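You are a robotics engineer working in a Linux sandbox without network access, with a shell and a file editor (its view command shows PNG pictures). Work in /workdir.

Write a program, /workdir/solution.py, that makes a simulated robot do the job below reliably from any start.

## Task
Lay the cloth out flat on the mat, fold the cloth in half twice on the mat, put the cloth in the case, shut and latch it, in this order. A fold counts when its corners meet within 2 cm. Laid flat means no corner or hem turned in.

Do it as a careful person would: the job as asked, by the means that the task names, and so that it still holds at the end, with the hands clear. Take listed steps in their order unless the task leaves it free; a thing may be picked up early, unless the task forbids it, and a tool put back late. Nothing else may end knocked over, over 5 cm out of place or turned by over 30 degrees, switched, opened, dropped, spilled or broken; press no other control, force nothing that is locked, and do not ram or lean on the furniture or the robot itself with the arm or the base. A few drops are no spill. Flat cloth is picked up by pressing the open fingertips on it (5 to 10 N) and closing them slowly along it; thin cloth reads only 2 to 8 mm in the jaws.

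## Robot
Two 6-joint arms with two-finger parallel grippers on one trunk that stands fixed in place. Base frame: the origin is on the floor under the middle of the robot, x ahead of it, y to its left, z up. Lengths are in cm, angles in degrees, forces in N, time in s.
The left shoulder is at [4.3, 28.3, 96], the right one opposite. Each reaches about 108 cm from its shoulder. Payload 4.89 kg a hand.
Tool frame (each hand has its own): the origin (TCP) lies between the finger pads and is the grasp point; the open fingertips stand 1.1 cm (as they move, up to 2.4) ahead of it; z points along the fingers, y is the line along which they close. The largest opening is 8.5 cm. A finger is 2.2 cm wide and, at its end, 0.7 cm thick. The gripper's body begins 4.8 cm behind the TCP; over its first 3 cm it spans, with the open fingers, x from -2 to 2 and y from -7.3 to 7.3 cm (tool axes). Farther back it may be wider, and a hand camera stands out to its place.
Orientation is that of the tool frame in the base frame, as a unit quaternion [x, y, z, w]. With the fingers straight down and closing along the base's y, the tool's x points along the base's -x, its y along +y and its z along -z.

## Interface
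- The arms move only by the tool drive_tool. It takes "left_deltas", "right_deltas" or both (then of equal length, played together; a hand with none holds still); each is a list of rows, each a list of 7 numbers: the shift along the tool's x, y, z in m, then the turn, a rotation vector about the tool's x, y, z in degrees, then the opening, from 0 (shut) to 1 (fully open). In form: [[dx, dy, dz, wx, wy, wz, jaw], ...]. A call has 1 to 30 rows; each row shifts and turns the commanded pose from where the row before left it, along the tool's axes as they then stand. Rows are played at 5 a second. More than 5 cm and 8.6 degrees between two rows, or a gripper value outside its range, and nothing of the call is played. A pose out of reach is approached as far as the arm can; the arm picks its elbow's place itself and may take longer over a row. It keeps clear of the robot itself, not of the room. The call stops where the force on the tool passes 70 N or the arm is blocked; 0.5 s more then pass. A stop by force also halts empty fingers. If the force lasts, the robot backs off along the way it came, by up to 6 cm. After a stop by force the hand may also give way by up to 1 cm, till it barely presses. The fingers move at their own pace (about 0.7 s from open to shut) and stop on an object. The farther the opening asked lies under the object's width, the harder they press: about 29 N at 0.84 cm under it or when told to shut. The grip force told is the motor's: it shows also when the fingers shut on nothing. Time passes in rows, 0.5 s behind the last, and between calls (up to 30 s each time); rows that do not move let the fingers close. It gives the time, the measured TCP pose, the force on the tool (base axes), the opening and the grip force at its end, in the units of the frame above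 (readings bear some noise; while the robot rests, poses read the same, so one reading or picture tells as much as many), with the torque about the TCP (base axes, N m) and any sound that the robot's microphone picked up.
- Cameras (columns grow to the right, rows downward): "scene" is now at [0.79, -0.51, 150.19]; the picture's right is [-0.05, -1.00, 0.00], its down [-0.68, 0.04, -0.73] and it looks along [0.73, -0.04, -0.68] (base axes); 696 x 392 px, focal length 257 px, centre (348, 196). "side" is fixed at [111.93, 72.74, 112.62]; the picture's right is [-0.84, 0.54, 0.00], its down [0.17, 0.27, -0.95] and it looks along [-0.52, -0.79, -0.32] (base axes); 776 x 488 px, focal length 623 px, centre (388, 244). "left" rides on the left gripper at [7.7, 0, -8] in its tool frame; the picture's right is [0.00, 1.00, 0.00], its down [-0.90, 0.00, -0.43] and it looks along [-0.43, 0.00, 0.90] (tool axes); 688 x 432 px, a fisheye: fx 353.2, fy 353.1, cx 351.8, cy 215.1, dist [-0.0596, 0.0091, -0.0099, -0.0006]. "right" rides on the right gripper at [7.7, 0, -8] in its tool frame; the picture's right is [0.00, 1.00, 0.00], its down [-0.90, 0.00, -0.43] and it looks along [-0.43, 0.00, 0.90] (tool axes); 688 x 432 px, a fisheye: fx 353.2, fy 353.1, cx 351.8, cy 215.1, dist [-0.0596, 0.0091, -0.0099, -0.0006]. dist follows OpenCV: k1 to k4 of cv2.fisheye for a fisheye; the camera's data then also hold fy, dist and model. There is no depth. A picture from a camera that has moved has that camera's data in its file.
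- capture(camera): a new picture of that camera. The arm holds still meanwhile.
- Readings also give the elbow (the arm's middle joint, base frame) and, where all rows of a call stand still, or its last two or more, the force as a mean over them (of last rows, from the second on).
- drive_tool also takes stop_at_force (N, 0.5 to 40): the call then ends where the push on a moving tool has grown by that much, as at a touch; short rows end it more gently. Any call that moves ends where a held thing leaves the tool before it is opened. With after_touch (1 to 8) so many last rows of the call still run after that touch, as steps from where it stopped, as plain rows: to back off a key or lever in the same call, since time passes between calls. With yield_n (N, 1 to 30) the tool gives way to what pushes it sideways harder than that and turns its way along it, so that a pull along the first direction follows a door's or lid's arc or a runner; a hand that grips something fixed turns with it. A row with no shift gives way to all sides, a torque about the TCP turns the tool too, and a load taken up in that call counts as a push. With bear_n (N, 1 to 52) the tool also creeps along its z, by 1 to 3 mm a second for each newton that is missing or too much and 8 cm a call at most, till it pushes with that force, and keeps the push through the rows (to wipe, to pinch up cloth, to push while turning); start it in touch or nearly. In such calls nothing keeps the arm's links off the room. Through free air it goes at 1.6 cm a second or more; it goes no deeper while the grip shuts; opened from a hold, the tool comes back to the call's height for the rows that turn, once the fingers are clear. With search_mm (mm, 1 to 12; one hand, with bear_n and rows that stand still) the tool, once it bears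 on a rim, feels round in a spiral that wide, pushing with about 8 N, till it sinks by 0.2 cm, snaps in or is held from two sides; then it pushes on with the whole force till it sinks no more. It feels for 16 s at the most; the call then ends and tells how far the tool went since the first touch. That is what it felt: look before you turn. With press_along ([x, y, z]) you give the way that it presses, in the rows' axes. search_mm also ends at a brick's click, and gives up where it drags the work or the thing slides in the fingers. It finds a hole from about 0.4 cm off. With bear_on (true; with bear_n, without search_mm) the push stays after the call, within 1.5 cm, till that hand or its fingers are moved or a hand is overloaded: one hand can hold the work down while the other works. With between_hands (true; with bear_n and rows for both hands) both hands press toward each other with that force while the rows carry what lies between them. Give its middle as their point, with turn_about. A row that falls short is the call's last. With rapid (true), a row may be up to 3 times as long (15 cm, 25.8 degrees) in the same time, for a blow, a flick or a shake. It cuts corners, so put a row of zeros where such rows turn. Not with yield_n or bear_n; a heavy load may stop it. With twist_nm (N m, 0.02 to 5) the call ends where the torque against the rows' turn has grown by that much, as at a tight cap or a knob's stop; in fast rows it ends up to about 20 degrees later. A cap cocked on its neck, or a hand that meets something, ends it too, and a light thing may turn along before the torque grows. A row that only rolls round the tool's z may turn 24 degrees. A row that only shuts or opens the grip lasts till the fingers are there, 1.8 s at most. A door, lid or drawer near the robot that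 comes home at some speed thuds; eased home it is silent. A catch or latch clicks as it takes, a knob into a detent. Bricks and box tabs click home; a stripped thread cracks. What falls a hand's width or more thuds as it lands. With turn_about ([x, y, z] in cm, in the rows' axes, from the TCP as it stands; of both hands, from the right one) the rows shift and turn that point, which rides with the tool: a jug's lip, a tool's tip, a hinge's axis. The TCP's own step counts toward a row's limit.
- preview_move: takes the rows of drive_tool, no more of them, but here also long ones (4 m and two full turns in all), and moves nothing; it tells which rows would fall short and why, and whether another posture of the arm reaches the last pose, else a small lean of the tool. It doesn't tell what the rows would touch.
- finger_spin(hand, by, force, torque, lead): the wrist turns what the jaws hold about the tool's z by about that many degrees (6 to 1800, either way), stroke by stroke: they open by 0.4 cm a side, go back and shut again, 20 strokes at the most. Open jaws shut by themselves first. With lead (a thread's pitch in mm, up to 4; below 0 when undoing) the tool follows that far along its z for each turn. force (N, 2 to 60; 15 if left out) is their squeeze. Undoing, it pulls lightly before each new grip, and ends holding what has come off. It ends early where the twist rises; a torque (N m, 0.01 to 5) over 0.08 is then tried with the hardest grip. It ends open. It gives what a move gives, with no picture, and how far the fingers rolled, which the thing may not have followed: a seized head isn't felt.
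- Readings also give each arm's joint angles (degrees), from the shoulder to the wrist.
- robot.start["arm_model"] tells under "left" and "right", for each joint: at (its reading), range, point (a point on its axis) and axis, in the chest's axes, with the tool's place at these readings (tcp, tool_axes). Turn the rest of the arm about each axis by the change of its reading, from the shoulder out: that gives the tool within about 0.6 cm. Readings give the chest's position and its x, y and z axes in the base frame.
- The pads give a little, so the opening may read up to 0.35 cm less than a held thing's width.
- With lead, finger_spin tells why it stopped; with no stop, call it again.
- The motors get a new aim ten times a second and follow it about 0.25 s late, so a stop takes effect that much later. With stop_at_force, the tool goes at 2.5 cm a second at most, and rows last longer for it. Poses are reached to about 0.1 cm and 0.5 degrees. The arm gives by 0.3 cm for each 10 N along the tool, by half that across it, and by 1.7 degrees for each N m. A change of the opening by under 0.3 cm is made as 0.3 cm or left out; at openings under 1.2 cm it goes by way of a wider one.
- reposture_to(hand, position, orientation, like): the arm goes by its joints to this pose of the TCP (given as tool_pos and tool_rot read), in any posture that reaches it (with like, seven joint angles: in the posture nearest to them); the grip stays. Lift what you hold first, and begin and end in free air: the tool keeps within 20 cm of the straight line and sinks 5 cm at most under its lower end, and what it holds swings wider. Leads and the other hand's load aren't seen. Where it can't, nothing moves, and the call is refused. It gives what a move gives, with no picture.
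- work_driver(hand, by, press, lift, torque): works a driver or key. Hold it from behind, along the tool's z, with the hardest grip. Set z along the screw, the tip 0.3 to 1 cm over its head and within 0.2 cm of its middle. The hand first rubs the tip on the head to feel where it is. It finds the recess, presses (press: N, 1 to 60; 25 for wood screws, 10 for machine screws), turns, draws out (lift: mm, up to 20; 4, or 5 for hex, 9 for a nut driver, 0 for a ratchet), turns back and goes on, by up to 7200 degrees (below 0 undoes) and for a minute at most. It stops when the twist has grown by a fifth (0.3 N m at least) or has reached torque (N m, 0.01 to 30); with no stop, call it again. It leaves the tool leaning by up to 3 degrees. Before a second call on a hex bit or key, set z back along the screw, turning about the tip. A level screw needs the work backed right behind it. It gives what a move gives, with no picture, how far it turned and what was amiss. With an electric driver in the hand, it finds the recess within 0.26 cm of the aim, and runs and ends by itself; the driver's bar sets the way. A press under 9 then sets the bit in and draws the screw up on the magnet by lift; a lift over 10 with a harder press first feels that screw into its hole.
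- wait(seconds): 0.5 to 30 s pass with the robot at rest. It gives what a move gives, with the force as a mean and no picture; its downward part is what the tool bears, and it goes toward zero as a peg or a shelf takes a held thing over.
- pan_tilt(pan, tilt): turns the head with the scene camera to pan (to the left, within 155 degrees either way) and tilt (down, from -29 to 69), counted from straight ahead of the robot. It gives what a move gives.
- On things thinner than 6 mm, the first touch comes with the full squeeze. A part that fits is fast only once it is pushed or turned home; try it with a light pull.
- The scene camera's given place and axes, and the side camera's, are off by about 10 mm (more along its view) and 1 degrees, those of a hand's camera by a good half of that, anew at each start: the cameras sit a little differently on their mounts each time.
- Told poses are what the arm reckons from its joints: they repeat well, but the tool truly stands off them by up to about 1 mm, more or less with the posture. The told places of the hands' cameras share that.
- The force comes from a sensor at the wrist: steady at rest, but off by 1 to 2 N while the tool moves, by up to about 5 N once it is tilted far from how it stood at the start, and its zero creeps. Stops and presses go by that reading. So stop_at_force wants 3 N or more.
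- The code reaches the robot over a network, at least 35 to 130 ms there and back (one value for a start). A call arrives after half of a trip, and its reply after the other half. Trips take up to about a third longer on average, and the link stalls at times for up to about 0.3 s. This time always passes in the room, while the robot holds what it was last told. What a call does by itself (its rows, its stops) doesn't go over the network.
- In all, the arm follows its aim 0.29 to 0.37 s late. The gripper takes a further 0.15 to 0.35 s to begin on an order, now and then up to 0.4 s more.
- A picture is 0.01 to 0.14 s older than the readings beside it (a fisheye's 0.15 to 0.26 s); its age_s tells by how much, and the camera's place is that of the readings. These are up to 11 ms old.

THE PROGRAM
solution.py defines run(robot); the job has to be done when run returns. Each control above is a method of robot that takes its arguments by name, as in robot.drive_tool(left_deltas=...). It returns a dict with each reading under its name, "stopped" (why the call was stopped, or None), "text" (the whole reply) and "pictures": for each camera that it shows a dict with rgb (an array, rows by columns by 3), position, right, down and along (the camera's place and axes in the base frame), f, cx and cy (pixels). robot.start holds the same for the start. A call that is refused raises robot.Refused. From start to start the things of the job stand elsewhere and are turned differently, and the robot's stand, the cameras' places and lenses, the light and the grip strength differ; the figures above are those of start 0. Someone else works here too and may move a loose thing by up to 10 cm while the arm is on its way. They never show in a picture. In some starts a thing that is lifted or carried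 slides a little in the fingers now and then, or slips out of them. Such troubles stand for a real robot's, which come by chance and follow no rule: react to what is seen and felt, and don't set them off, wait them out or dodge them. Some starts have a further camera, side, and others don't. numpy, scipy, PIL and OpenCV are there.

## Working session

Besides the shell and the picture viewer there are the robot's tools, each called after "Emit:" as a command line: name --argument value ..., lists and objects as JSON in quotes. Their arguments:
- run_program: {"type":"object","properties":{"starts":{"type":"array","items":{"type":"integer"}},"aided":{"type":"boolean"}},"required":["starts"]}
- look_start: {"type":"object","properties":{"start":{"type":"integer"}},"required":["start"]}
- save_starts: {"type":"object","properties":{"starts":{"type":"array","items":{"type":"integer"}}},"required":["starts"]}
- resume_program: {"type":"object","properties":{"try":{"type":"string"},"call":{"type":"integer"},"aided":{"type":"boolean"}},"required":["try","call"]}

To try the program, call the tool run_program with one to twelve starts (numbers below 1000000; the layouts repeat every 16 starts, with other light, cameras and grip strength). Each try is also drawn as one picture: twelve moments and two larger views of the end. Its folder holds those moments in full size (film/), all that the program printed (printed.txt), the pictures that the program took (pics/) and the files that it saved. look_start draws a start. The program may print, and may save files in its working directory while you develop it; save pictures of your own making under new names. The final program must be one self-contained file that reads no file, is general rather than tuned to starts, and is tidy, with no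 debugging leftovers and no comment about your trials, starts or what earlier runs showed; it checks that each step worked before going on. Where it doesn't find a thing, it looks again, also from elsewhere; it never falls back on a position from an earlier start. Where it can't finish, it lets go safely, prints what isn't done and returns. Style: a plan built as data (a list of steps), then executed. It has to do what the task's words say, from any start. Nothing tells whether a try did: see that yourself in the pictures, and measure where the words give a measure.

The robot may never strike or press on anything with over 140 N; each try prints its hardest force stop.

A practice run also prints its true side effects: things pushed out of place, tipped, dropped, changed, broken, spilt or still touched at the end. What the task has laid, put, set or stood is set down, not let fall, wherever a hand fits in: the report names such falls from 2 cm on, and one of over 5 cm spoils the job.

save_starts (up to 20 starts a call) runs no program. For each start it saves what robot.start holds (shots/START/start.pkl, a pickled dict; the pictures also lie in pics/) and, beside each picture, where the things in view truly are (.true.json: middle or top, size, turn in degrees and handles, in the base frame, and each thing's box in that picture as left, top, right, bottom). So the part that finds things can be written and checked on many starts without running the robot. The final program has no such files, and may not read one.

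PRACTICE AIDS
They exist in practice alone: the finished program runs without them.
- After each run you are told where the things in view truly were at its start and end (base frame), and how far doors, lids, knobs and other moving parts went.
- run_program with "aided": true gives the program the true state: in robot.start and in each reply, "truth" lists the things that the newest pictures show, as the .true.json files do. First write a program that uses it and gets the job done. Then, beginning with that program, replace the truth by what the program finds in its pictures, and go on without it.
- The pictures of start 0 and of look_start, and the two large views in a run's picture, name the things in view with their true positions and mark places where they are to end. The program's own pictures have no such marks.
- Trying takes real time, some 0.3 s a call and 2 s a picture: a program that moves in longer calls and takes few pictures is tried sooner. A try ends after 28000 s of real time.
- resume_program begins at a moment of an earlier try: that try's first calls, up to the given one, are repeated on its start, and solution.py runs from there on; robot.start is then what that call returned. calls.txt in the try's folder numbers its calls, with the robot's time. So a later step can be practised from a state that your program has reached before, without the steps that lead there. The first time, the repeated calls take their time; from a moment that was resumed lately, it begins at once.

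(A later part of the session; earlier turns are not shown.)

```bash
cd /workdir/dev; cat p3_vision.py p4_survey.py p5_shape.py
```

```text
# ---------------------------------------------------------------- pictures

UNSEEN, OTHER_THING, TABLE, MAT, YELLOW, TEAL = range(6)


def chroma(rgb):
    """Red and blue against green as log ratios, and the brightness."""
    light = cv2.GaussianBlur(np.asarray(rgb, np.float32), (0, 0), 0.8) + 6
    ratios = np.log(light[..., ::2] / light[..., 1:2])
    return ratios, light.max(axis=2)


def colour_cast(view):
    """How a camera tints the brown table top."""
    ratios, brightness = chroma(view.picture["rgb"])
    top = Grid((92, 0), (56, 100), 1.0)
    samples = view.from_above(top, TABLE_GUESS, ratios)[view.from_above(top, TABLE_GUESS, brightness) > 35]
    samples = samples[(samples[:, 1] > -0.6) & (samples[:, 0] - samples[:, 1] > 0.1) & (samples[:, 0] > -0.1)]
    if len(samples) < 300:
        return None
    centre = np.median(samples, axis=0)
    for _ in range(3):
        gaps = np.linalg.norm(samples - centre, axis=1)
        centre = np.median(samples[gaps <= np.median(gaps)], axis=0)
    return centre - (0.19, -0.23)


def classify(rgb, cast):
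    ratios, brightness = chroma(rgb)
    red, blue = np.moveaxis(ratios - cast, 2, 0)
    kinds = np.full(red.shape, OTHER_THING, np.uint8)
    lit = brightness > 28
    kinds[lit & (red - blue > 0.18) & (red > 0.06)] = TABLE
    kinds[lit & (blue - red > 0.12) & (blue > 0.06)] = MAT
    kinds[lit & (red < -0.42) & (blue < 0.14)] = TEAL
    kinds[lit & (blue < -0.45) & (red > -0.15) & (red < 0.1 - 0.45 * blue)] = YELLOW
    kinds[(kinds == TABLE) & ~thick(kinds == TABLE, 3)] = OTHER_THING    # streaks of sheen on the cloth
    return kinds


def grown(mask, cells):
    disc = cv2.getStructuringElement(cv2.MORPH_ELLIPSE, (2 * cells + 1,) * 2)
    return cv2.dilate(mask.astype(np.uint8), disc) > 0


def thick(mask, cells):
    """The mask without its thin streaks."""
    return grown(~grown(~mask, cells), cells)


def largest_patch(mask):
    count, labels, stats, _ = cv2.connectedComponentsWithStats(mask.astype(np.uint8))
    if count < 2:
        return np.zeros(mask.shape, bool)
    return labels == 1 + np.argmax(stats[1:, cv2.CC_STAT_AREA])


def outline(mask):
    """The outer boundary of the largest patch, as (row, column) pairs."""
    contours, _ = cv2.findContours(mask.astype(np.uint8), cv2.RETR_EXTERNAL, cv2.CHAIN_APPROX_NONE)
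    if not contours:
        return np.zeros((0, 2), int)
    return max(contours, key=cv2.contourArea)[:, 0, ::-1]


class Grid:
    """A window of square cells on the table; rows run along x and columns along y."""

    def __init__(self, centre, size, cell):
        self.cell = cell
        self.origin = np.asarray(centre[:2]) - np.asarray(size) / 2
        shape = np.round(np.broadcast_to(size, 2) / cell).astype(int)
        self.points = self.place(np.moveaxis(np.indices(shape), 0, 2))

    def place(self, cells):
        return self.origin + np.asarray(cells) * self.cell


class View:
    """A picture, with the kind of thing in each pixel and the camera's corrected place."""

    def __init__(self, camera, picture, tool_axes=None):
        self.camera, self.picture, self.tool_axes = camera, picture, tool_axes
        self.kinds = None
        self.focal = np.array([picture["f"], picture.get("fy", picture["f"])])
        self.middle = np.array([picture["cx"], picture["cy"]])
        self.fisheye = np.array(picture["dist"]) if picture.get("model") == "fisheye" else None
        self.mount(np.zeros(6))

    def mount(self, error):
        """Correct for a hand camera's shift and turn on its mount."""
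        self.position = np.array(self.picture["position"], float)
        self.axes = np.column_stack([self.picture[name] for name in ("right", "down", "along")])
        if self.tool_axes is not None:
            self.position += self.tool_axes @ error[:3]
            self.axes = self.axes @ Rotation.from_rotvec(error[3:], degrees=True).as_matrix()

    def pixels(self, points):
        local = (points - self.position) @ self.axes
        radius = np.maximum(np.linalg.norm(local[..., :2], axis=-1), 1e-9)
        angle = np.minimum(np.arctan2(radius, local[..., 2]), 1.25)
        if self.fisheye is None:
            reach = np.tan(angle)
        else:
            reach = angle * np.polyval([*self.fisheye[::-1], 1], angle ** 2)
        return self.middle + self.focal * local[..., :2] * (reach / radius)[..., None]

    def rays(self, pixels):
        flat = (np.asarray(pixels, float) - self.middle) / self.focal
        if self.fisheye is not None:
            flat = cv2.fisheye.undistortPoints(flat[None], np.eye(3), self.fisheye)[0]
        return np.column_stack([flat, np.ones(len(flat))]) @ self.axes.T

    def shadow(self, rays, z):
        """Where rays from the camera meet the level z."""
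        return self.position[:2] + rays[:, :2] * ((z - self.position[2]) / rays[:, 2])[:, None]

    def from_above(self, grid, z, layer=None):
        """What the camera sees in each cell of a grid at level z."""
        points = np.dstack([grid.points, np.full(grid.points.shape[:2], z)])
        where = self.pixels(points).astype(np.float32)
        return cv2.remap(self.kinds if layer is None else layer, where, None, cv2.INTER_NEAREST)


class Eyes:
    """The cameras, with what has been learnt of their tint and their mounts."""

    def __init__(self, robot, hands):
        self.robot, self.hands = robot, hands
        self.cast = {}
        self.error = {camera: np.zeros(6) for camera in (*HANDS, "scene")}

    def look(self, *cameras):
        self.hands.wait()
        views = []
        for camera in cameras:
            picture = self.robot.capture(camera=camera)["pictures"][camera]
            view = View(camera, picture, self.hands.frame(camera)[1] if camera in HANDS else None)
            view.mount(self.error[camera])
            if self.cast.get(camera) is None:
                self.cast[camera] = colour_cast(view)
            view.kinds = classify(picture["rgb"], 0 if self.cast[camera] is None else self.cast[camera])
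            DBG.view(view)  #DBG
            views.append(view)
        return views


# ---------------------------------------------------------------- the mat

@dataclass
class Mat:
    centre: np.ndarray
    yaw: float
    size: np.ndarray
    z: float

    def local(self, points):
        ahead = heading(self.yaw)
        return (points - self.centre) @ np.column_stack([ahead, across(ahead)])

    def place(self, x, y):
        ahead = heading(self.yaw)
        return self.centre + x * ahead + y * across(ahead)

    def overhang(self, points):
        return (np.abs(self.local(points)) - self.size / 2).max(axis=-1)


def spot_mat(view):
    """The mat's rough place in the head camera's picture, or None."""
    grid = Grid((88, 0), (70, 160), 0.5)
    blue = view.from_above(grid, TABLE_GUESS) == MAT
    blue = largest_patch(cv2.morphologyEx(blue.astype(np.uint8), cv2.MORPH_OPEN, np.ones((5, 5))))
    if blue.sum() * grid.cell ** 2 < 350:
        return None
    centre, size, yaw = cv2.minAreaRect(grid.points[blue].astype(np.float32))
    return Mat(np.array(centre), wrap(yaw, 90), np.full(2, max(size)), TABLE_GUESS)


def mat_edge_pixels(view, mat):
    """Pixels on the boundary between the mat and the bare table."""
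    ratios, _ = chroma(view.picture["rgb"])
    blueness = ratios[..., 1] - ratios[..., 0]
    is_mat, is_table = view.kinds == MAT, view.kinds == TABLE
    if not is_mat.any() or not is_table.any():
        return np.zeros((0, 2))
    level = (np.median(blueness[is_mat]) + np.median(blueness[is_table])) / 2
    bluer = blueness > level
    solid = [~grown(~mask, 2) for mask in (is_mat, is_table, view.kinds == OTHER_THING)]
    edge = bluer & grown(~bluer, 1) & grown(solid[0], 5) & grown(solid[1], 6)
    edge &= ~grown(solid[2] | (view.kinds >= YELLOW), 6)
    pixels = np.argwhere(edge)[::3, ::-1].astype(float)
    if len(pixels):
        pixels = pixels[np.abs(mat.overhang(view.shadow(view.rays(pixels), mat.z))) < 6]
    return pixels


def calibrate(views, mat):
    """Fit the mat and both hand cameras' mount errors to the mat's edges in many views."""
    edges = [(view, mat_edge_pixels(view, mat)) for view in views]
    edges = [(view, pixels) for view, pixels in edges if len(pixels) > 30]
    if any(sum(view.camera == hand for view, _ in edges) < 3 for hand in HANDS):
        raise Trouble("the mat's edges do not show in enough pictures")

    def unpack(values):
        return Mat(values[:2], values[2], values[3:5], mat.z), dict(zip(HANDS, values[5:].reshape(2, 6)))

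    def misfit(values):
        fitted, errors = unpack(values)
        gaps = [0.3 * values[5:]]
        for view, pixels in edges:
            view.mount(errors[view.camera])
            gaps.append(fitted.overhang(view.shadow(view.rays(pixels), mat.z)))
        return np.concatenate(gaps)

    values = np.concatenate([mat.centre, [mat.yaw], mat.size, np.zeros(12)])
    for scale in (1.0, 0.15):
        fit = least_squares(misfit, values, loss="cauchy", f_scale=scale, max_nfev=25)
        values = fit.x
    DBG.log("calib", np.round(values, 2), "med", np.round(np.median(np.abs(fit.fun)), 3), [len(p) for _, p in edges])  #DBG
    if np.median(np.abs(fit.fun)) > 0.2:
        raise Trouble("the pictures of the mat do not agree")
    return unpack(values)


# ---------------------------------------------------------------- the case

CASE_HALF = 9.3                # half the outer width of the square box
CASE_HEIGHT = 5.8
HINGE_BACK = 9.5               # hinge axis behind the box's middle
LID_LENGTH = 18.9
LID_OPEN = 112.0
LATCH_FRONT = 9.9              # latch pivot ahead of the box's middle
LATCH_HEIGHT = 3.8
LATCH_LENGTH = 2.5
LATCH_OPEN = 75.0


@dataclass
class Case:
    centre: np.ndarray
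    yaw: float                 # the way that its latch faces
    z: float
    lid: float = LID_OPEN

    def place(self, front, left=0.0, up=0.0):
        ahead = heading(self.yaw)
        return np.append(self.centre + front * ahead + left * across(ahead), self.z + up)

    def on_lid(self, out, left=0.0, above=0.0, angle=None):
        """A point so far out from the hinge and so far off the lid's outer face."""
        c, s = heading(self.lid if angle is None else angle)
        return self.place(out * c - above * s - HINGE_BACK, left, CASE_HEIGHT + out * s + above * c)

    def box_corners(self):
        return np.array([self.place(a * CASE_HALF, b * CASE_HALF, up)
                         for a in (-1, 1) for b in (-1, 1) for up in (0, CASE_HEIGHT)])

    def lid_corners(self, ceiling):
        """The corners of as much of the lid as lies under a given level."""
        length = min(LID_LENGTH, (ceiling - self.z - CASE_HEIGHT) / max(heading(self.lid)[1], 0.01))
        return np.array([self.on_lid(out, side * CASE_HALF, above)
                         for out in (0, length) for side in (-1, 1) for above in (0, 0.25)])

    def lid_surface(self):
        """Points all over the lid, to keep the arm clear of."""
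        return np.array([self.on_lid(out, left) for out in np.linspace(0, LID_LENGTH + 1, 9)
                         for left in np.linspace(-CASE_HALF, CASE_HALF, 9)])


def case_outline(view):
    """Rays to the case's outline, but for the stretches where something hides it."""
    teal = largest_patch(cv2.morphologyEx((view.kinds == TEAL).astype(np.uint8), cv2.MORPH_CLOSE, np.ones((7, 7))))
    cells = outline(teal)[::3]
    dark = np.asarray(view.picture["rgb"]).max(axis=2) < 62
    hidden = (view.kinds == YELLOW) | ~grown(~(dark & (view.kinds == OTHER_THING)), 2)
    hidden[[0, -1]] = hidden[:, [0, -1]] = True
    cells = cells[~grown(hidden, 7)[tuple(cells.T)]]
    rays = view.rays(cells[:, ::-1]) if len(cells) > 20 else np.zeros((0, 3))
    return rays[rays[:, 2] < -0.3 * np.linalg.norm(rays, axis=1)]


def case_misfit(case, outlines):
    """How far each point of the seen outlines lies from the outline that this case would have."""
    gaps = []
    for view, rays in outlines:
        parts = case.box_corners(), case.lid_corners(view.position[2] - 1)
        points = view.shadow(rays, case.z)
        gap = np.min([outside_hull(points, view.shadow(part - view.position, case.z)) for part in parts], axis=0)
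        gaps.append(gap * rays[:, 2] / np.linalg.norm(rays, axis=1))
    return np.concatenate(gaps)


def fit_case(views, guesses, free_lid=False):
    """The case whose outline suits the views best, and the share of outline that it explains."""
    outlines = [(view, case_outline(view)) for view in views]
    outlines = [(view, rays) for view, rays in outlines if len(rays) > 20]
    if not outlines:
        return guesses[0], 0.0

    def refine(guess, scale):
        def unpack(values):
            return replace(guess, centre=values[:2], yaw=values[2], lid=values[3] if free_lid else guess.lid)

        start = [*guess.centre, guess.yaw] + [guess.lid] * free_lid
        fit = least_squares(lambda values: case_misfit(unpack(values), outlines), start, loss="cauchy",
                            f_scale=scale, max_nfev=15, x_scale=[1, 1, 4, 4][:len(start)])
        return unpack(fit.x), float(np.mean(np.abs(fit.fun) < 0.5))

    return max((refine(refine(guess, 2.0)[0], 0.3) for guess in guesses), key=lambda result: result[1])


def spot_case(view, z):
    """The rough middle of the case in the head camera's picture, or None."""
    grid = Grid((88, 0), (70, 180), 0.5)
    teal = largest_patch(view.from_above(grid, z + CASE_HEIGHT / 2) == TEAL)
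    if teal.sum() * grid.cell ** 2 < 80:
        return None
    points = grid.points[teal]
    span = np.linalg.norm(points - view.position[:2], axis=1)
    return points[span < span.min() + 22].mean(axis=0)


# ---------------------------------------------------------------- the job

class Job:
    """The robot and what it knows of the table."""

    def __init__(self, robot):
        self.robot = robot
        self.hands = Hands(robot)
        self.eyes = Eyes(robot, self.hands)
        self.mat = None
        self.case = None
        self.home = None       # where the case belongs
        self.side = 27.0       # the cloth's side, measured anew once it lies flat
        self.shape = None      # the cloth as last seen, as long as it has not been touched

    @property
    def safe_z(self):
        """A height at which the fingertips pass over the open lid."""
        return (self.mat.z if self.mat else TABLE_GUESS) + 29

    def rise(self, *hands):
        z = self.safe_z
        low = {hand: at_height(self.hands.pose(hand), z) for hand in hands if self.hands.pose(hand)[2] < z - 0.5}
        if low:
            self.hands.go(low)

    def travel(self, goals, openings=None):
        """Bring hands to their goals by way of the safe height."""
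        routes = {hand: [at_height(step, max(step[2], self.safe_z)) for step in (self.hands.pose(hand), goal)] + [goal]
                  for hand, goal in goals.items()}
        self.hands.go(routes, openings=openings)

    def rest_pose(self, hand):
        return pose((52, 36 * SIDE[hand]), self.safe_z + 6)

    def rest(self, *hands):
        away = [hand for hand in hands if distance(self.hands.pose(hand), self.rest_pose(hand)) > 2]
        if away:
            self.travel({hand: self.rest_pose(hand) for hand in away})

    def view_pose(self, point, height, yaw=0.0, lean=0.0):
        """A pose from which a point on the table shows in the part of the picture free of fingers."""
        back = (height + 10) * np.tan(np.radians(13 + lean)) - 7.7
        return pose(point - back * heading(yaw), self.mat.z + height, yaw, lean * heading(yaw))


def head_views(job):
    """Pictures of the head camera, each in another direction."""
    for pan, tilt in ((0, 42), (-20, 45), (20, 45), (0, 55)):
        job.robot.pan_tilt(pan=pan, tilt=tilt)
        yield job.eyes.look("scene")[0]


def survey_mat(job):
    """Find the mat, feel its height and calibrate the hand cameras on it."""
    hands = job.hands
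    job.rest(*HANDS)
    hands.set_opening(dict.fromkeys(HANDS, 0))
    hands.wait(1)
    hands.empty = {hand: hands.width(hand) for hand in HANDS}
    hands.set_opening(dict.fromkeys(HANDS, FULL_OPENING))
    job.mat = next(filter(None, map(spot_mat, head_views(job))), None)
    if job.mat is None:
        raise Trouble("the mat is nowhere to be seen")
    views = []
    for hand in HANDS:
        for height, yaw, lean in ((40, 0, 0), (33, -75, 12), (30, 45, -5), (29, -25, 25)):
            job.travel({hand: job.view_pose(job.mat.centre, height, yaw * SIDE[hand], lean)})
            views += job.eyes.look(hand)
        job.rest(hand)

    grid = Grid(job.mat.centre, 24, 0.5)
    bare = views[0].from_above(grid, job.mat.z) == MAT
    room = np.minimum(cv2.distanceTransform(bare.astype(np.uint8), cv2.DIST_L2, 3) * grid.cell, 6)
    room -= 0.1 * np.linalg.norm(grid.points - job.mat.place(-10, 8), axis=2)
    spot = grid.place(np.unravel_index(np.argmax(room), room.shape))
    job.travel({"left": pose(spot, job.mat.z + 3)}, {"left": 1.5})
    if not hands.touch({"left": shifted(hands.pose("left"), z=-7)}):
        raise Trouble("the mat was not felt")
    job.mat.z = hands.pose("left")[2]
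    job.travel({"left": job.rest_pose("left")}, {"left": FULL_OPENING})
    job.mat, errors = calibrate(views, job.mat)
    job.eyes.error.update(errors)


def find_case(job, free_lid=False):
    """Look at the case from two sides with the right hand's camera; search anew if it has gone."""
    def look_near(point):
        views = []
        for sideways, yaw in ((9, -25), (-7, 20)):
            job.travel({"right": job.view_pose(point + (0, sideways), 44, yaw, 4)}, {"right": FULL_OPENING})
            views += job.eyes.look("right")
        return views

    def places():
        if job.case:
            yield job.case.centre
        job.rest(*HANDS)
        for view in head_views(job):
            yield spot_case(view, job.mat.z)

    for point in places():
        if point is None:
            continue
        views = look_near(point)
        case, share = fit_case(views, [job.case], free_lid) if job.case else (None, 0)
        if share < 0.7:
            lids = (LID_OPEN, 50, 0) if free_lid else (LID_OPEN,)
            guesses = [Case(point, yaw, job.mat.z - 0.1, lid) for yaw in range(0, 360, 45) for lid in lids]
            case, share = fit_case(views, guesses, free_lid)
        DBG.log("case", case, round(share, 2), "TRUE", DBG.truth.get("case"), DBG.truth.get("case lid", {}).get("now"))  #DBG
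        if share > 0.6:
            job.case = case
            return views
    raise Trouble("the case is nowhere to be seen")


# ---------------------------------------------------------------- the cloth as it is seen

class Shape:
    """The cloth's silhouette at one level, as all given views agree on it."""

    def __init__(self, job, views, grid, z=None):
        self.grid, self.views = grid, views
        z = z or job.mat.z + 0.2
        kinds = np.array([view.from_above(grid, z) for view in views])
        for view, layer in zip(views, kinds):
            latch = job.case.place(LATCH_FRONT + 1.2, 0, LATCH_HEIGHT + 0.6)
            near = np.linalg.norm(grid.points - view.shadow(latch[None] - view.position, z), axis=2) < 3.8
            layer[near & (layer == YELLOW)] = UNSEEN
        kinds[(kinds == TABLE) & (job.mat.overhang(grid.points) < -1)] = OTHER_THING
        bare = ((kinds == TABLE) | (kinds == MAT)).any(axis=0)
        yellow = (kinds == YELLOW).any(axis=0) & ~bare
        streak = int(np.ceil(0.4 / grid.cell))
        self.mask = largest_patch(~thick(~yellow, streak) & ~bare)
        self.hidden = thick(~bare & ~self.mask, streak)
        self.contour = grid.place(outline(self.mask))
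        self.points = grid.points[self.mask]
        self.area = len(self.points) * grid.cell ** 2

    @property
    def middle(self):
        return self.points.mean(axis=0)

    def inward(self, point, radius=4.0):
        """From a point of the outline into the cloth."""
        return unit(self.points[np.linalg.norm(self.points - point, axis=1) < radius].mean(axis=0) - point)

    def angles(self, radius):
        """The angle that the cloth fills round each point of the outline."""
        cells = int(round(radius / self.grid.cell))
        disc = cv2.getStructuringElement(cv2.MORPH_ELLIPSE, (2 * cells + 1,) * 2).astype(np.float32)
        filled = cv2.filter2D((self.hidden | self.mask).astype(np.float32), -1, disc / disc.sum())
        return 360 * filled[tuple(outline(self.mask).T)]

    def tips(self):
        """The outline's jutting points, the sharpest first."""
        if not self.area:
            return []
        score = self.angles(1.5) + self.angles(4.5)
        tips = []
        for index in np.argsort(score):
            if score[index] < 300 and all(distance(self.contour[index], tip) > 4 for tip in tips):
                tips.append(self.contour[index])
        return tips

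    def tip_near(self, point, within):
        """The jutting point that is nearest to a given one, or None."""
        tips = [tip for tip in self.tips() if distance(tip, point) < within]
        return min(tips, key=lambda tip: distance(tip, point), default=None)

    def edge_near(self, point, inward):
        """Where a finger that passes the point on its way inward meets the cloth."""
        offsets = self.points - point
        depths = offsets[np.abs(offsets @ across(inward)) < 1.1] @ inward
        depths = depths[np.abs(depths) < 4]
        if not len(depths) or depths.min() < -3.8:
            raise Trouble("the cloth is no longer where it was")
        return point + depths.min() * inward

    def squareness(self, corner):
        """How many degrees the outline round a corner is off a right angle."""
        index = np.argmin(np.linalg.norm(self.contour - corner, axis=1))
        return max(abs(self.angles(radius)[index] - 92) for radius in (2.0, 4.5))

    def box(self):
        """The corners of the smallest rectangle round the cloth: near left, far left, far right, near right."""
        centre, size, yaw = cv2.minAreaRect(self.contour.astype(np.float32))
        ahead = heading(wrap(yaw, 90))
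        axes = np.array([ahead, across(ahead)])
        half = np.abs((self.contour - centre) @ axes.T).max(axis=0)
        return centre + np.array([(-1, 1), (1, 1), (1, -1), (-1, -1)]) * half @ axes

    def quad(self):
        """The points of the outline that reach farthest into the corners of its box."""
        box = self.box()
        diagonals = [unit(box[i] - box[i - 1]) + unit(box[i] - box[i - 3]) for i in range(4)]
        return np.array([self.contour[np.argmax(self.contour @ way)] for way in diagonals])

    def corners(self):
        """Where straight lines along the four sides cross, in the order of the box."""
        box = self.box()
        lines = []
        for start, end in zip(box, np.roll(box, -1, axis=0)):
            along, length = unit(end - start), distance(start, end)
            way, out = (self.contour - start) @ along, (self.contour - start) @ across(along)
            own = (np.abs(way / length - 0.5) < 0.38) & (out > -4)
            slope, offset = np.polyfit(way[own], out[own], 1) if own.sum() > 5 else (0, 0)
            normal = across(along) - slope * along
            lines.append([*normal, normal @ start + offset])
        pairs = np.stack([lines, np.roll(lines, 1, axis=0)], axis=1)
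        return np.linalg.solve(pairs[..., :2], pairs[..., 2:])[..., 0]

    def gaps(self, points):
        """How far each of the points is from the outline."""
        return np.array([np.linalg.norm(self.contour - point, axis=1).min() for point in points])


def side_lengths(corners):
    """The lengths of the left, far, right and near sides."""
    return np.linalg.norm(corners - np.roll(corners, -1, axis=0), axis=1)


def look_at_cloth(job, point, hands=HANDS):
    """The cloth's shape, seen from two sides by the hands that are free."""
    views = []
    spots = {hand: [point + (-2, 13 * SIDE[hand])] for hand in hands}
    if len(hands) == 1:
        spots[hands[0]].append(point + (-4, 1 * SIDE[hands[0]]))
    for turn in range(3 - len(hands)):
        job.travel({hand: job.view_pose(spots[hand][turn], 36) for hand in hands}, dict.fromkeys(hands, FULL_OPENING))
        views += job.eyes.look(*hands)
    shape = Shape(job, views, Grid(point, (60, 76), 0.15))
    if shape.area < 50:
        raise Trouble("the cloth is not where it was")
    DBG.cloth("look"); DBG.log("area", round(shape.area))  #DBG
    DBG.top("look", Grid(shape.middle, 40, 0.12), job.mat.z, views, shape.tips(), [])  #DBG
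    return shape


def current_shape(job):
    """The cloth's shape as last seen or, if that is out of date, found anew from the head camera on."""
    shape, job.shape = job.shape, None
    if shape:
        return shape
    job.rest(*HANDS)
    for view in head_views(job):
        rough = Shape(job, [view], Grid(job.mat.place(8, 0), (76, 130), 0.5))
        if rough.area > 40:
            return look_at_cloth(job, rough.middle, HANDS if abs(rough.middle[1]) < 25 else
                                 ["left" if rough.middle[1] > 0 else "right"])
    raise Trouble("the cloth is nowhere to be seen")


def lies_flat(job, shape):
    """Whether the silhouette is a whole square on the mat, with no corner or hem turned in."""
    corners = shape.corners()
    sides = side_lengths(corners)
    diagonals = np.linalg.norm(corners[:2] - corners[2:], axis=1)
    DBG.log("flat?", sides, diagonals, "gaps", shape.gaps(corners), "hem", np.abs(outside_hull(shape.contour, corners)).max().round(2), "over", job.mat.overhang(shape.contour).max().round(1))  #DBG
    return (sides.min() > 0.8 * job.side and np.ptp(sides) < 1.2 and np.ptp(diagonals) < 2.0
            and shape.gaps(corners).max() < 0.8 and np.abs(outside_hull(shape.contour, corners)).max() < 0.9
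            and job.mat.overhang(shape.contour).max() < 0)


def lies_folded(job, shape, folds):
    """Whether the silhouette is that of the square folded so often with its corners together."""
    corners = shape.corners()
    wanted = job.side / np.array([2, folds, 2, folds])
    excess = side_lengths(corners) - wanted
    DBG.log("folded?", folds, excess, "gaps", shape.gaps(corners), "out", outside_hull(shape.contour, corners).max().round(2))  #DBG
    return (-1.5 < excess.min() and excess.max() < 2.0 and shape.gaps(corners).max() < 1.5
            and outside_hull(shape.contour, corners).max() < 1.3 and job.mat.overhang(shape.contour).max() < 0.5)
```

```bash
cd /workdir/dev; cat p6_grips.py p7_spread.py p8_fold.py
```

```text
# ---------------------------------------------------------------- taking hold of the cloth

LAYER = 0.08                   # the cloth's thickness under a fingertip
SCOOP_DEPTH = 3.1              # how much of an edge is bent up into the jaws
STACK_DEPTH = 4.3              # and how much of an edge of several layers
STEPWISE = False


class Grip:
    """How the fingers close on the lying cloth; they meet at a point, closing along a way.

    A pinch presses both fingertips on the cloth and takes its top layer alone.  A scoop sets
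    one fingertip on the table outside an edge and slides it to the other, which waits on the
    cloth; the hand leans so that both touch, and all layers are bent up into the jaws.
    """

    def __init__(self, job, hand, point, way, width, layers=0, wanted_yaw=0.0):
        self.point, self.way, self.width, self.layers, self.z = point, way, width, layers, job.mat.z
        arm = job.hands.arm[hand]
        options = []
        for self.yaw in wrap(bearing(way) + np.array([90, -90])):
            self.lean = np.zeros(2)
            leans = [arm.within_reach(self.stance(opening), heading(self.yaw)) - self.stance(opening)
                     for opening in (width, 0)]
            self.lean = max(leans, key=np.linalg.norm)[4:]
            if np.linalg.norm(self.lean) < 30 and arm.can_roll(self.stance(0)):
                options.append((abs(self.yaw - wanted_yaw), self.yaw, self.lean))
        if not options:
            raise Trouble(f"the cloth is out of the {hand} hand's reach")
        _, self.yaw, self.lean = min(options, key=lambda option: option[0])

    @classmethod
    def scoop(cls, job, hand, edge, inward, layers=1, wanted_yaw=0.0):
        depth = SCOOP_DEPTH if layers < 2 else STACK_DEPTH
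        return cls(job, hand, edge + depth * inward, inward, depth + 0.7, layers, wanted_yaw)

    def stance(self, opening):
        """The hand's pose while the jaws are so far open."""
        retreat = tip_retreat(opening)
        if not self.layers:
            return pose(self.point, self.z - retreat, self.yaw, self.lean)
        tilt = min(self.layers * LAYER / (opening + FINGER), np.radians(max(4, 2 * self.layers)))
        return pose(self.point - (opening / 2 - retreat * tilt) * self.way,
                    self.z - retreat + (opening / 2 + FINGER) * tilt, self.yaw,
                    self.lean + np.degrees(tilt) * self.way)


def look_closely(job, grips):
    """Bring the hands over their grips; give the silhouette that each one sees there."""
    above = {hand: shifted(grip.stance(grip.width), z=10) for hand, grip in grips.items()}
    openings = dict.fromkeys(grips, 7.0)
    if all(distance(job.hands.pose(hand)[:2], above[hand][:2]) < 6 for hand in grips):
        job.hands.go(above, openings=openings)
    else:
        job.travel(above, openings)
    views = dict(zip(grips, job.eyes.look(*grips)))
    return {hand: Shape(job, [views[hand]], Grid(grips[hand].point, 20, 0.1)) for hand in grips}


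def close_grips(job, grips):
    """Press the fingertips down and close them slowly; tell whether all hands hold the cloth."""
    hands = job.hands
    first = {hand: grip.stance(grip.width) for hand, grip in grips.items()}
    hands.go({hand: [shifted(step, z=3.5), shifted(step, z=0.7)] for hand, step in first.items()},
             openings={hand: grip.width for hand, grip in grips.items()})
    scooping = any(grip.layers for grip in grips.values())
    press = {"bear_n": 20 if scooping else 10, "bear_on": True}
    hands.play({hand: [hands.pose(hand)] * 8 for hand in grips}, **press)
    DBG.log("  landed", [(np.round(hands.pose(k)[2] - first[k][2], 2), hands.reading[k + "_ft_torque"]) for k in grips])  #DBG
    shares = np.linspace(1, 0, 11)[1:]
    for stage in np.split(shares, [2, 4, 6]) if scooping and STEPWISE else [shares]:
        stage = np.append(stage, [stage[-1]] * 3)
        tracks = {}
        for hand, grip in grips.items():
            sunk = hands.pose(hand)[2] - grip.stance(hands.opening[hand])[2]
            sway = (0 if scooping else 0.06) * heading(grip.yaw)    # a row that stood still would wait for the jaws
            tracks[hand] = [shifted(grip.stance(share * grip.width), *(row % 2 * sway), z=sunk)
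                            for row, share in enumerate(stage)]
        hands.play(tracks, {hand: stage * grip.width for hand, grip in grips.items()}, **press)
    hands.trace({hand: [shifted(hands.pose(hand), z=1.5)] for hand in grips}, 6)
    DBG.log("GRIP", [(k, g.layers, g.width, np.round(g.point, 1), hands.width(k), hands.holds(k)) for k, g in grips.items()])  #DBG
    return all(hands.width(hand) > hands.empty[hand] + 0.1 + 0.06 * int(grip.layers / 2) for hand, grip in grips.items())


def put_back(job, grips):
    """Undo grips: open the fingers the way they closed, and lift them off."""
    shares = np.linspace(0, 1, 7)
    for hand, grip in grips.items():
        job.hands.go({hand: shifted(grip.stance(0), z=0.4)}, 8)
        press = {} if grip.layers else {"bear_n": 8}
        job.hands.play({hand: [shifted(grip.stance(share * grip.width), z=0.3) for share in shares]},
                       {hand: shares * grip.width}, **press)
        job.hands.go({hand: shifted(job.hands.pose(hand), z=5)})


def clear_of_step(job, edge, inward):
    """Whether a scoop here stays clear of the mat's edge, which would stop the sliding finger."""
    corners = [edge + ahead * inward + aside * across(inward) for ahead in (-1.6, SCOOP_DEPTH) for aside in (-1.3, 1.3)]
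    return len(set(job.mat.overhang(np.array(corners)) < 0)) == 1


def take_tip(job, hand, shape, tip, top_layer=False):
    """Take a jutting tip by a scoop or a pinch; after a miss, in another way."""
    wanted_yaw = -60 * SIDE[hand]

    def grip_at(tip, inward, inset):
        if inset is None and clear_of_step(job, tip, inward):
            return Grip.scoop(job, hand, tip, inward, 1.3, wanted_yaw)
        inset = inset or 2.8
        return Grip(job, hand, tip + inset * inward, across(inward), 1.35 * inset, 0, wanted_yaw)

    inward = shape.inward(tip)
    for inset in (3.3, 4.2, None) if top_layer else (None, 3.3, 4.2):
        close = look_closely(job, {hand: grip_at(tip, inward, inset)})[hand]
        DBG.top("close", close.grid, job.mat.z, close.views, [tip] + close.tips(), [])  #DBG
        seen = close.tip_near(tip, 3.0)
        tip = close.edge_near(tip, inward) if seen is None else seen
        if close_grips(job, {hand: grip_at(tip, inward, inset)}):
            return
    raise Trouble("the fingers did not get hold of the cloth")


def take_edges(job, edges, layers, inset=None):
    """Scoop up edges, given by a point and the way inward for each hand, where a close look shows them.

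    With an inset, each hand takes its edge so far from the outer end.
    """
    def grips_at(edges):
        return {hand: Grip.scoop(job, hand, point, inward, layers, -90 * SIDE[hand] * (len(edges) - 1))
                for hand, (point, inward) in edges.items()}

    seen = {}
    for hand, close in look_closely(job, grips_at(edges)).items():
        point, inward = edges[hand]
        outward = SIDE[hand] * across(inward)
        if inset:
            point = close.edge_near(point + 1.5 * inward + inset * outward, -outward) - 1.5 * inward - inset * outward
        point = close.edge_near(point, inward)
        DBG.log("  edge", hand, np.round(edges[hand][0], 1), np.round(point - edges[hand][0], 2))  #DBG
        if distance(point, edges[hand][0]) > 2:
            DBG.top("lost", close.grid, job.mat.z, close.views, [point], [])  #DBG
            raise Trouble("the cloth's edge is no longer there")
        seen[hand] = point, inward
    grips = grips_at(seen)
    if not close_grips(job, grips):
        put_back(job, grips)
        raise Trouble("the fingers did not get hold of the cloth")
    return grips


def carry(job, routes, speed=15.0):
    """Move the cloth, and make sure that it is still held."""
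    job.hands.go(routes, speed)
    if not all(map(job.hands.holds, routes)):
        raise Rumpled("the cloth slipped out of the fingers")


def let_go(job, *hands):
    job.hands.set_opening(dict.fromkeys(hands, 3.0))
    job.hands.go({hand: shifted(job.hands.pose(hand), z=7) for hand in hands}, 10)


def slip_off(job, way, *hands):
    """Open the leaning hands a little and draw them off the laid edge, along a way."""
    job.hands.set_opening(dict.fromkeys(hands, 1.6))
    now = {hand: job.hands.pose(hand) for hand in hands}
    job.hands.go({hand: [shifted(step, *(4 * way), z=0.5), shifted(step, *(5 * way), z=5)]
                  for hand, step in now.items()}, 7)


def iron(job, edges, depth):
    """Pin the cloth behind each edge with one fingertip, and stroke the edge flat with the other."""
    hands = job.hands
    starts = {}
    for hand, (edge, inward) in edges.items():
        yaw = bearing(inward) + 90
        yaw = hands.pose(hand)[3] + wrap(yaw - hands.pose(hand)[3], 180)
        starts[hand] = hands.arm[hand].within_reach(pose(edge + (depth + 0.5) * inward, job.mat.z, yaw), heading(yaw))
    hands.go({hand: [shifted(start, z=4), shifted(start, z=0.9)] for hand, start in starts.items()},
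             openings=dict.fromkeys(edges, 0))
    hands.play({hand: [hands.pose(hand)] * 6 for hand in edges}, bear_n=7)
    openings = np.minimum(np.arange(1, 9) / 7, 1) * (depth + 0.2)
    hands.play({hand: [shifted(hands.pose(hand), *(-opening / 2 * inward), z=-tip_retreat(opening))
                       for opening in openings] for hand, (_, inward) in edges.items()},
               dict.fromkeys(edges, openings), bear_n=7)
    hands.go({hand: shifted(hands.pose(hand), z=5) for hand in edges})


def abreast(job, stations, span):
    """Routes for both hands side by side, through stations (x, y, height, lean) over the mat."""
    mat = job.mat
    return {hand: [pose(mat.place(x, y + SIDE[hand] * span / 2), mat.z + height, mat.yaw - 90 * SIDE[hand],
                        lean * heading(mat.yaw)) for x, y, height, lean in stations] for hand in HANDS}


def hang_abreast(job, station, span):
    """Lift the cloth by both hands and swing them side by side to a station."""
    now = {hand: job.hands.pose(hand) for hand in HANDS}
    goal = {hand: route[0] for hand, route in abreast(job, [station], span).items()}
    line = (now["left"] - now["right"])[:2]
    routes = {hand: [] for hand in HANDS}
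    for share in np.linspace(0, 1, 6)[1:]:
        steps = {hand: now[hand] + share * (goal[hand] - now[hand]) for hand in HANDS}
        middle = (steps["left"] + steps["right"])[:2] / 2
        half = heading(bearing(line) + share * wrap(job.mat.yaw + 90 - bearing(line))) / 2
        half *= (1 - share) * np.linalg.norm(line) + share * span
        for hand, step in steps.items():
            z = now[hand][2] + min(2 * share, 1) * (goal[hand][2] - now[hand][2])
            routes[hand].append(pose(middle + SIDE[hand] * half, z, step[3], step[4:]))
    carry(job, routes, 14)


def hand_span(job):
    return distance(job.hands.pose("left")[:2], job.hands.pose("right")[:2])


# ---------------------------------------------------------------- laying the cloth out

MARGIN = 2.0                   # from the mat's near edge to the laid cloth
HEM_INSET = 1.3                # from a corner to the middle of the finger that takes it
HELD = 2.5                     # how much of a scooped hem is usually in the jaws


def near_line(job):
    return MARGIN - job.mat.size[0] / 2


def trail_out(job):
    """Hang the cloth from the left hand and trail it toward the left; give its shape and far tip."""
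    hands, mat = job.hands, job.mat
    start, end = mat.place(-7, -5), mat.place(-7, 31)
    carry(job, {"left": [at_height(hands.pose("left"), mat.z + 28), pose(start, mat.z + 37, -90)]}, 18)
    hands.wait()
    carry(job, {"left": [pose(start + (0, 4), mat.z + 31, -90), pose(end - (0, 8), mat.z + 4, -90),
                         pose(end, mat.z + 1.5, -90)]}, 13)
    shape = look_at_cloth(job, end - (0, 27), ["right"])
    return shape, shape.contour[np.argmax(np.linalg.norm(shape.contour - end, axis=1))]


def lay_away(job, longest, drop):
    """Hang the cloth taut between both hands and trail it onto the mat, away from the robot."""
    hands = job.hands
    start, y = near_line(job) - 4.5, np.clip(-job.mat.centre[1], -3, 3)
    hang_abreast(job, (start, y, drop + 2, 0), min(hand_span(job), longest - 4))
    pull = np.append(across(heading(job.mat.yaw)), np.zeros(4)) * (longest - hand_span(job)) / 2
    hands.touch({hand: hands.pose(hand) + SIDE[hand] * pull for hand in HANDS}, 3.0)
    DBG.log("STRETCHED", round(hand_span(job), 1), hands.width("left"), hands.width("right")); DBG.photo(job)  #DBG
    end = near_line(job) + drop + 1
    carry(job, abreast(job, [(start + 3, y, drop - 4, 0), (end - 7, y, 4, 0), (end, y, 1.5, 0)], hand_span(job) - 0.5), 10)


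def open_up(job, shape):
    """From a heap to a cloth that lies open, with a free hem toward the robot.

    Trailed from any point, the cloth's far tip is a corner.  Held at both and trailed again,
    it shows a neighbour of that corner nearest to the robot.
    """
    hands = job.hands
    tip = (shape.tips() or [shape.contour[0]])[0]
    job.rest("right")
    for _ in range(4):
        take_tip(job, "left", shape, tip)
        shape, tip = trail_out(job)
        DBG.log("LENGTH", round(distance(tip, hands.pose("left")[:2]), 1))  #DBG
        if distance(tip, hands.pose("left")[:2]) > 0.95 * job.side:
            break
        job.rest("right")
        let_go(job, "left")
    else:
        raise Trouble("no corner of the cloth came free")
    take_tip(job, "right", shape, tip)
    lay_away(job, min(hand_span(job) + 4, 1.3 * job.side), 0.82 * job.side)
    let_go(job, "left")
    held = hands.pose("right")[:2]
    shape = look_at_cloth(job, held + (-10, 17), ["left"])
    if shape.area > 0.8 * job.side ** 2:
        let_go(job, "right")
        return
    take_tip(job, "left", shape, shape.contour[np.argmin(shape.contour[:, 0])], top_layer=True)
    lay_by_corners(job)


def lay_by_corners(job):
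    lay_away(job, job.side - 2, job.side - 2)
    let_go(job, *HANDS)


def free_hem(job, shape):
    """The left and right ends of a straight, whole hem that faces the robot, or None."""
    for left, right in sorted(((a, b) for a in shape.tips() for b in shape.tips() if a[1] > b[1]),
                              key=lambda ends: ends[0][0] + ends[1][0]):
        along = unit(left - right)
        if abs(distance(left, right) - job.side) > 1.8 or along[1] < 0.6 or (shape.middle - left) @ across(along) > 0:
            continue
        bulge = shape.gaps(np.linspace(left, right, 20)).max()
        DBG.log("hem?", np.round(left, 1), np.round(right, 1), round(bulge, 1), round(shape.squareness(left)), round(shape.squareness(right)))  #DBG
        if bulge < 2.0 and max(shape.squareness(left), shape.squareness(right)) < 25:
            return left, right
    return None


def hem_edges(left, right):
    """The places on a hem where the two hands take it, corners and all."""
    along = unit(left - right)
    return {"left": (left - HEM_INSET * along, -across(along)), "right": (right + HEM_INSET * along, -across(along))}


def lay_by_hem(job, edges):
    """Scoop up a hem with both hands and trail the cloth onto the mat, toward the robot."""
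    mat = job.mat
    take_edges(job, edges, 1, HEM_INSET)
    span, hem = hand_span(job), near_line(job)
    hang_abreast(job, (hem + job.side + 3, 0, job.side + 1, 20), span)
    job.hands.wait()
    DBG.photo(job)  #DBG
    carry(job, abreast(job, [(hem + job.side - 6, 0, job.side - 6, 25), (hem + 9.5, 0, 4.5, 42),
                             (hem + HELD, 0, 1.4, 48)], span), 9)
    slip_off(job, -heading(mat.yaw), *HANDS)
    iron(job, {hand: (mat.place(hem, SIDE[hand] * span / 2), heading(mat.yaw)) for hand in HANDS}, SCOOP_DEPTH)


def spread_cloth(job):
    """Lay the cloth out flat on the mat."""
    shape = current_shape(job)
    for _ in range(8):
        if lies_flat(job, shape):
            job.side, job.shape = side_lengths(shape.corners()).mean(), shape
            return
        hem = free_hem(job, shape) if shape.area > 0.7 * job.side ** 2 else None
        if hem and all(clear_of_step(job, *edge) for edge in hem_edges(*hem).values()):
            lay_by_hem(job, hem_edges(*hem))
        elif shape.area > 0.7 * job.side ** 2:
            corners = shape.quad()
            take_tip(job, "left", shape, corners[0])
            take_tip(job, "right", shape, corners[3])
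            lay_by_corners(job)
        else:
            open_up(job, shape)
        shape = look_at_cloth(job, job.mat.place(-3, 0))
    raise Trouble("the cloth would not lie flat")


# ---------------------------------------------------------------- folding and stowing

def fold_first(job):
    """Lift the near hem, trail half of the cloth onto the mat, and lay the held hem back on the free one."""
    hands, mat = job.hands, job.mat
    shape = current_shape(job)
    if not lies_flat(job, shape):
        raise Rumpled("the cloth no longer lies flat")
    corners = shape.corners()
    take_edges(job, hem_edges(corners[0], corners[3]), 1, HEM_INSET)
    span, hem = hand_span(job), near_line(job)
    far = hem + job.side - 1.5
    hang_abreast(job, (hem + 10, 0, job.side + 1, 0), span)
    carry(job, abreast(job, [(hem - 5, 0, job.side + 0.5, -20)], span), 10)
    DBG.photo(job); DBG.cloth("hanging"); DBG.log("hand z", hands.pose("left")[2])  #DBG
    carry(job, abreast(job, [(hem - 3, 0, job.side - 1.5, -25), (hem + 9, 0, job.side - 6, -25), (far - 5, 0, 8, 0),
                             (far, 0, 5, 0)], span), 10)
    carry(job, abreast(job, [(hem + 19, 0, 8.5, 0), (hem + 13, 0, 9.5, 8)], span), 9)

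    views = job.eyes.look(*HANDS)
    lower = Shape(job, views, Grid(mat.place(hem, 0), (14, 44), 0.1))
    ends = lower.quad()[[0, 3]]
    DBG.cloth("half laid"); DBG.log("ends", ends.ravel()); DBG.top("hemboth", lower.grid, mat.z + 0.2, views, ends)  #DBG
    if abs(distance(*ends) - job.side) > 1.8:
        raise Rumpled("the free hem does not lie straight")
    along, middle = unit(ends[0] - ends[1]), ends.mean(axis=0)
    inward = -across(along)
    edges = {hand: (middle + SIDE[hand] * span / 2 * along, inward) for hand in HANDS}
    dragged = job.side - 1.2 - (far - mat.local(ends)[:, 0])     # the more is held, the farther the free hem follows
    held = dict(zip(HANDS, np.clip((dragged + HELD) / 2, 1.5, SCOOP_DEPTH)))
    carry(job, {hand: [pose(edges[hand][0] + (held[hand] + back) * inward, mat.z + height,
                            bearing(inward) - 90 * SIDE[hand], lean * inward)
                       for back, height, lean in ((5, 6.5, 38), (1, 3.5, 48), (-0.3, 1.5, 50))] for hand in HANDS}, 7)
    slip_off(job, -inward, *HANDS)
    DBG.photo(job); DBG.cloth("laid"); DBG.log("held", dragged)  #DBG
    iron(job, edges, SCOOP_DEPTH)
    job.shape = look_at_cloth(job, middle + job.side / 4 * inward)
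    if not lies_folded(job, job.shape, 1):
        raise Rumpled("the first fold is not true")


def page_turn(job, grip, goal, final_lean):
    """The route that turns a scooped edge over and lays it at the goal."""
    way = unit(goal - grip.point)
    stations = ((0.06, 5, 0.0), (0.27, 8.5, 0.2), (0.54, 9, 0.5), (0.76, 6.5, 0.8), (0.94, 3.5, 0.96), (1, 1.6, 1))
    yaw = grip.yaw + wrap(bearing(way) - bearing(grip.way))
    return [pose(grip.point + share * (goal - grip.point), job.mat.z + height, yaw, -lean * final_lean * way)
            for share, height, lean in stations]


def fold_second(job):
    """Scoop up both layers at the strip's left end and turn them over onto its right end."""
    shape = current_shape(job)
    if not lies_folded(job, shape, 1):
        raise Rumpled("the cloth no longer lies folded")
    corners = shape.corners()
    start = corners[1] + job.side / 4 * unit(corners[0] - corners[1])
    end = corners[2] + job.side / 4 * unit(corners[3] - corners[2])
    inward = unit(end - start)
    hand = "right" if job.hands.arm["right"].slack(pose(start, job.mat.z, 0, 12 * inward)) > 1.0 else "left"
    job.rest(OTHER[hand])
    grip = take_edges(job, {hand: (start, inward)}, 2)[hand]
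    DBG.cloth("scooped"); DBG.photo(job, hand)  #DBG
    routes = [page_turn(job, grip, end - (STACK_DEPTH - 0.5) * inward, lean) for lean in (50, 42, 34, 26)]
    route = next(filter(lambda route: job.hands.arm[hand].can_follow(route[1:]), routes), routes[-1])
    carry(job, {hand: route[:1]}, 7)
    DBG.photo(job, hand); DBG.cloth("raised")  #DBG
    carry(job, {hand: route[1:]}, 7)
    slip_off(job, inward, hand)
    DBG.photo(job, hand); DBG.cloth("laid")  #DBG
    iron(job, {hand: (end, -inward)}, STACK_DEPTH)
    job.shape = look_at_cloth(job, end - job.side / 4 * inward)
    if not lies_folded(job, job.shape, 2):
        raise Rumpled("the second fold is not true")


def stow_cloth(job):
    """Scoop up the folded cloth by its open edge and trail it into the case."""
    hands = job.hands
    shape = current_shape(job)
    if not lies_folded(job, shape, 2):
        raise Rumpled("the cloth no longer lies folded")
    corners = shape.corners()
    edge = corners[2:].mean(axis=0)
    inward = unit(corners[:2].mean(axis=0) - edge)
    job.rest("left")
    find_case(job)
    case = job.case
    grip = take_edges(job, {"right": (edge, inward)}, 4)["right"]
    DBG.cloth("scooped"); DBG.photo(job, "right")  #DBG
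    drop = job.side / 2 - SCOOP_DEPTH
    yaw = wrap(case.yaw - 90, 180)

    def inside(front, height, lean=0.0):
        return pose(case.place(front), case.z + 0.4 + height, yaw, -lean * heading(case.yaw))

    lift = [pose(grip.point + ahead * inward, job.mat.z + height, grip.yaw) for ahead, height in
            ((1.5, 5), (5, drop - 1), (6, drop + 10))]
    carry(job, {"right": lift}, 8)
    DBG.cloth("hanging"); DBG.photo(job)  #DBG
    carry(job, {"right": [inside(2, drop + 10, 10), inside(-3, drop + 7, 10)]}, 12)
    check_case_in_place(job)
    end = job.side / 4 - SCOOP_DEPTH
    carry(job, {"right": [inside(-6.5, drop + 0.5, 12), inside(-4, drop - 1.2, 18), inside(end - 3, drop - 4.5, 22),
                          inside(end, 2.2, 20)]}, 6)
    DBG.photo(job)  #DBG
    hands.set_opening({"right": 2.0})
    hands.go({"right": [inside(end + 2, 6, 20), inside(end + 2, 11, 10)]}, 7)
    job.travel({"right": job.view_pose(case.centre, 30, yaw)}, {"right": FULL_OPENING})
    shape = Shape(job, job.eyes.look("right"), Grid(case.centre, 30, 0.15), case.z + 1.0)
    DBG.cloth("stowed"); DBG.top("stowed", shape.grid, case.z + 1, shape.views, [], [case.box_corners()[[0, 2, 6, 4]]]); DBG.log("in case", shape.area, side_lengths(shape.corners()), outside_hull(shape.contour, case.box_corners()[:, :2]).max())  #DBG
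    if shape.area < 0.15 * job.side ** 2 or outside_hull(shape.contour, case.box_corners()[:, :2]).max() > 0.5:
        raise Rumpled("the cloth does not lie in the case")
```

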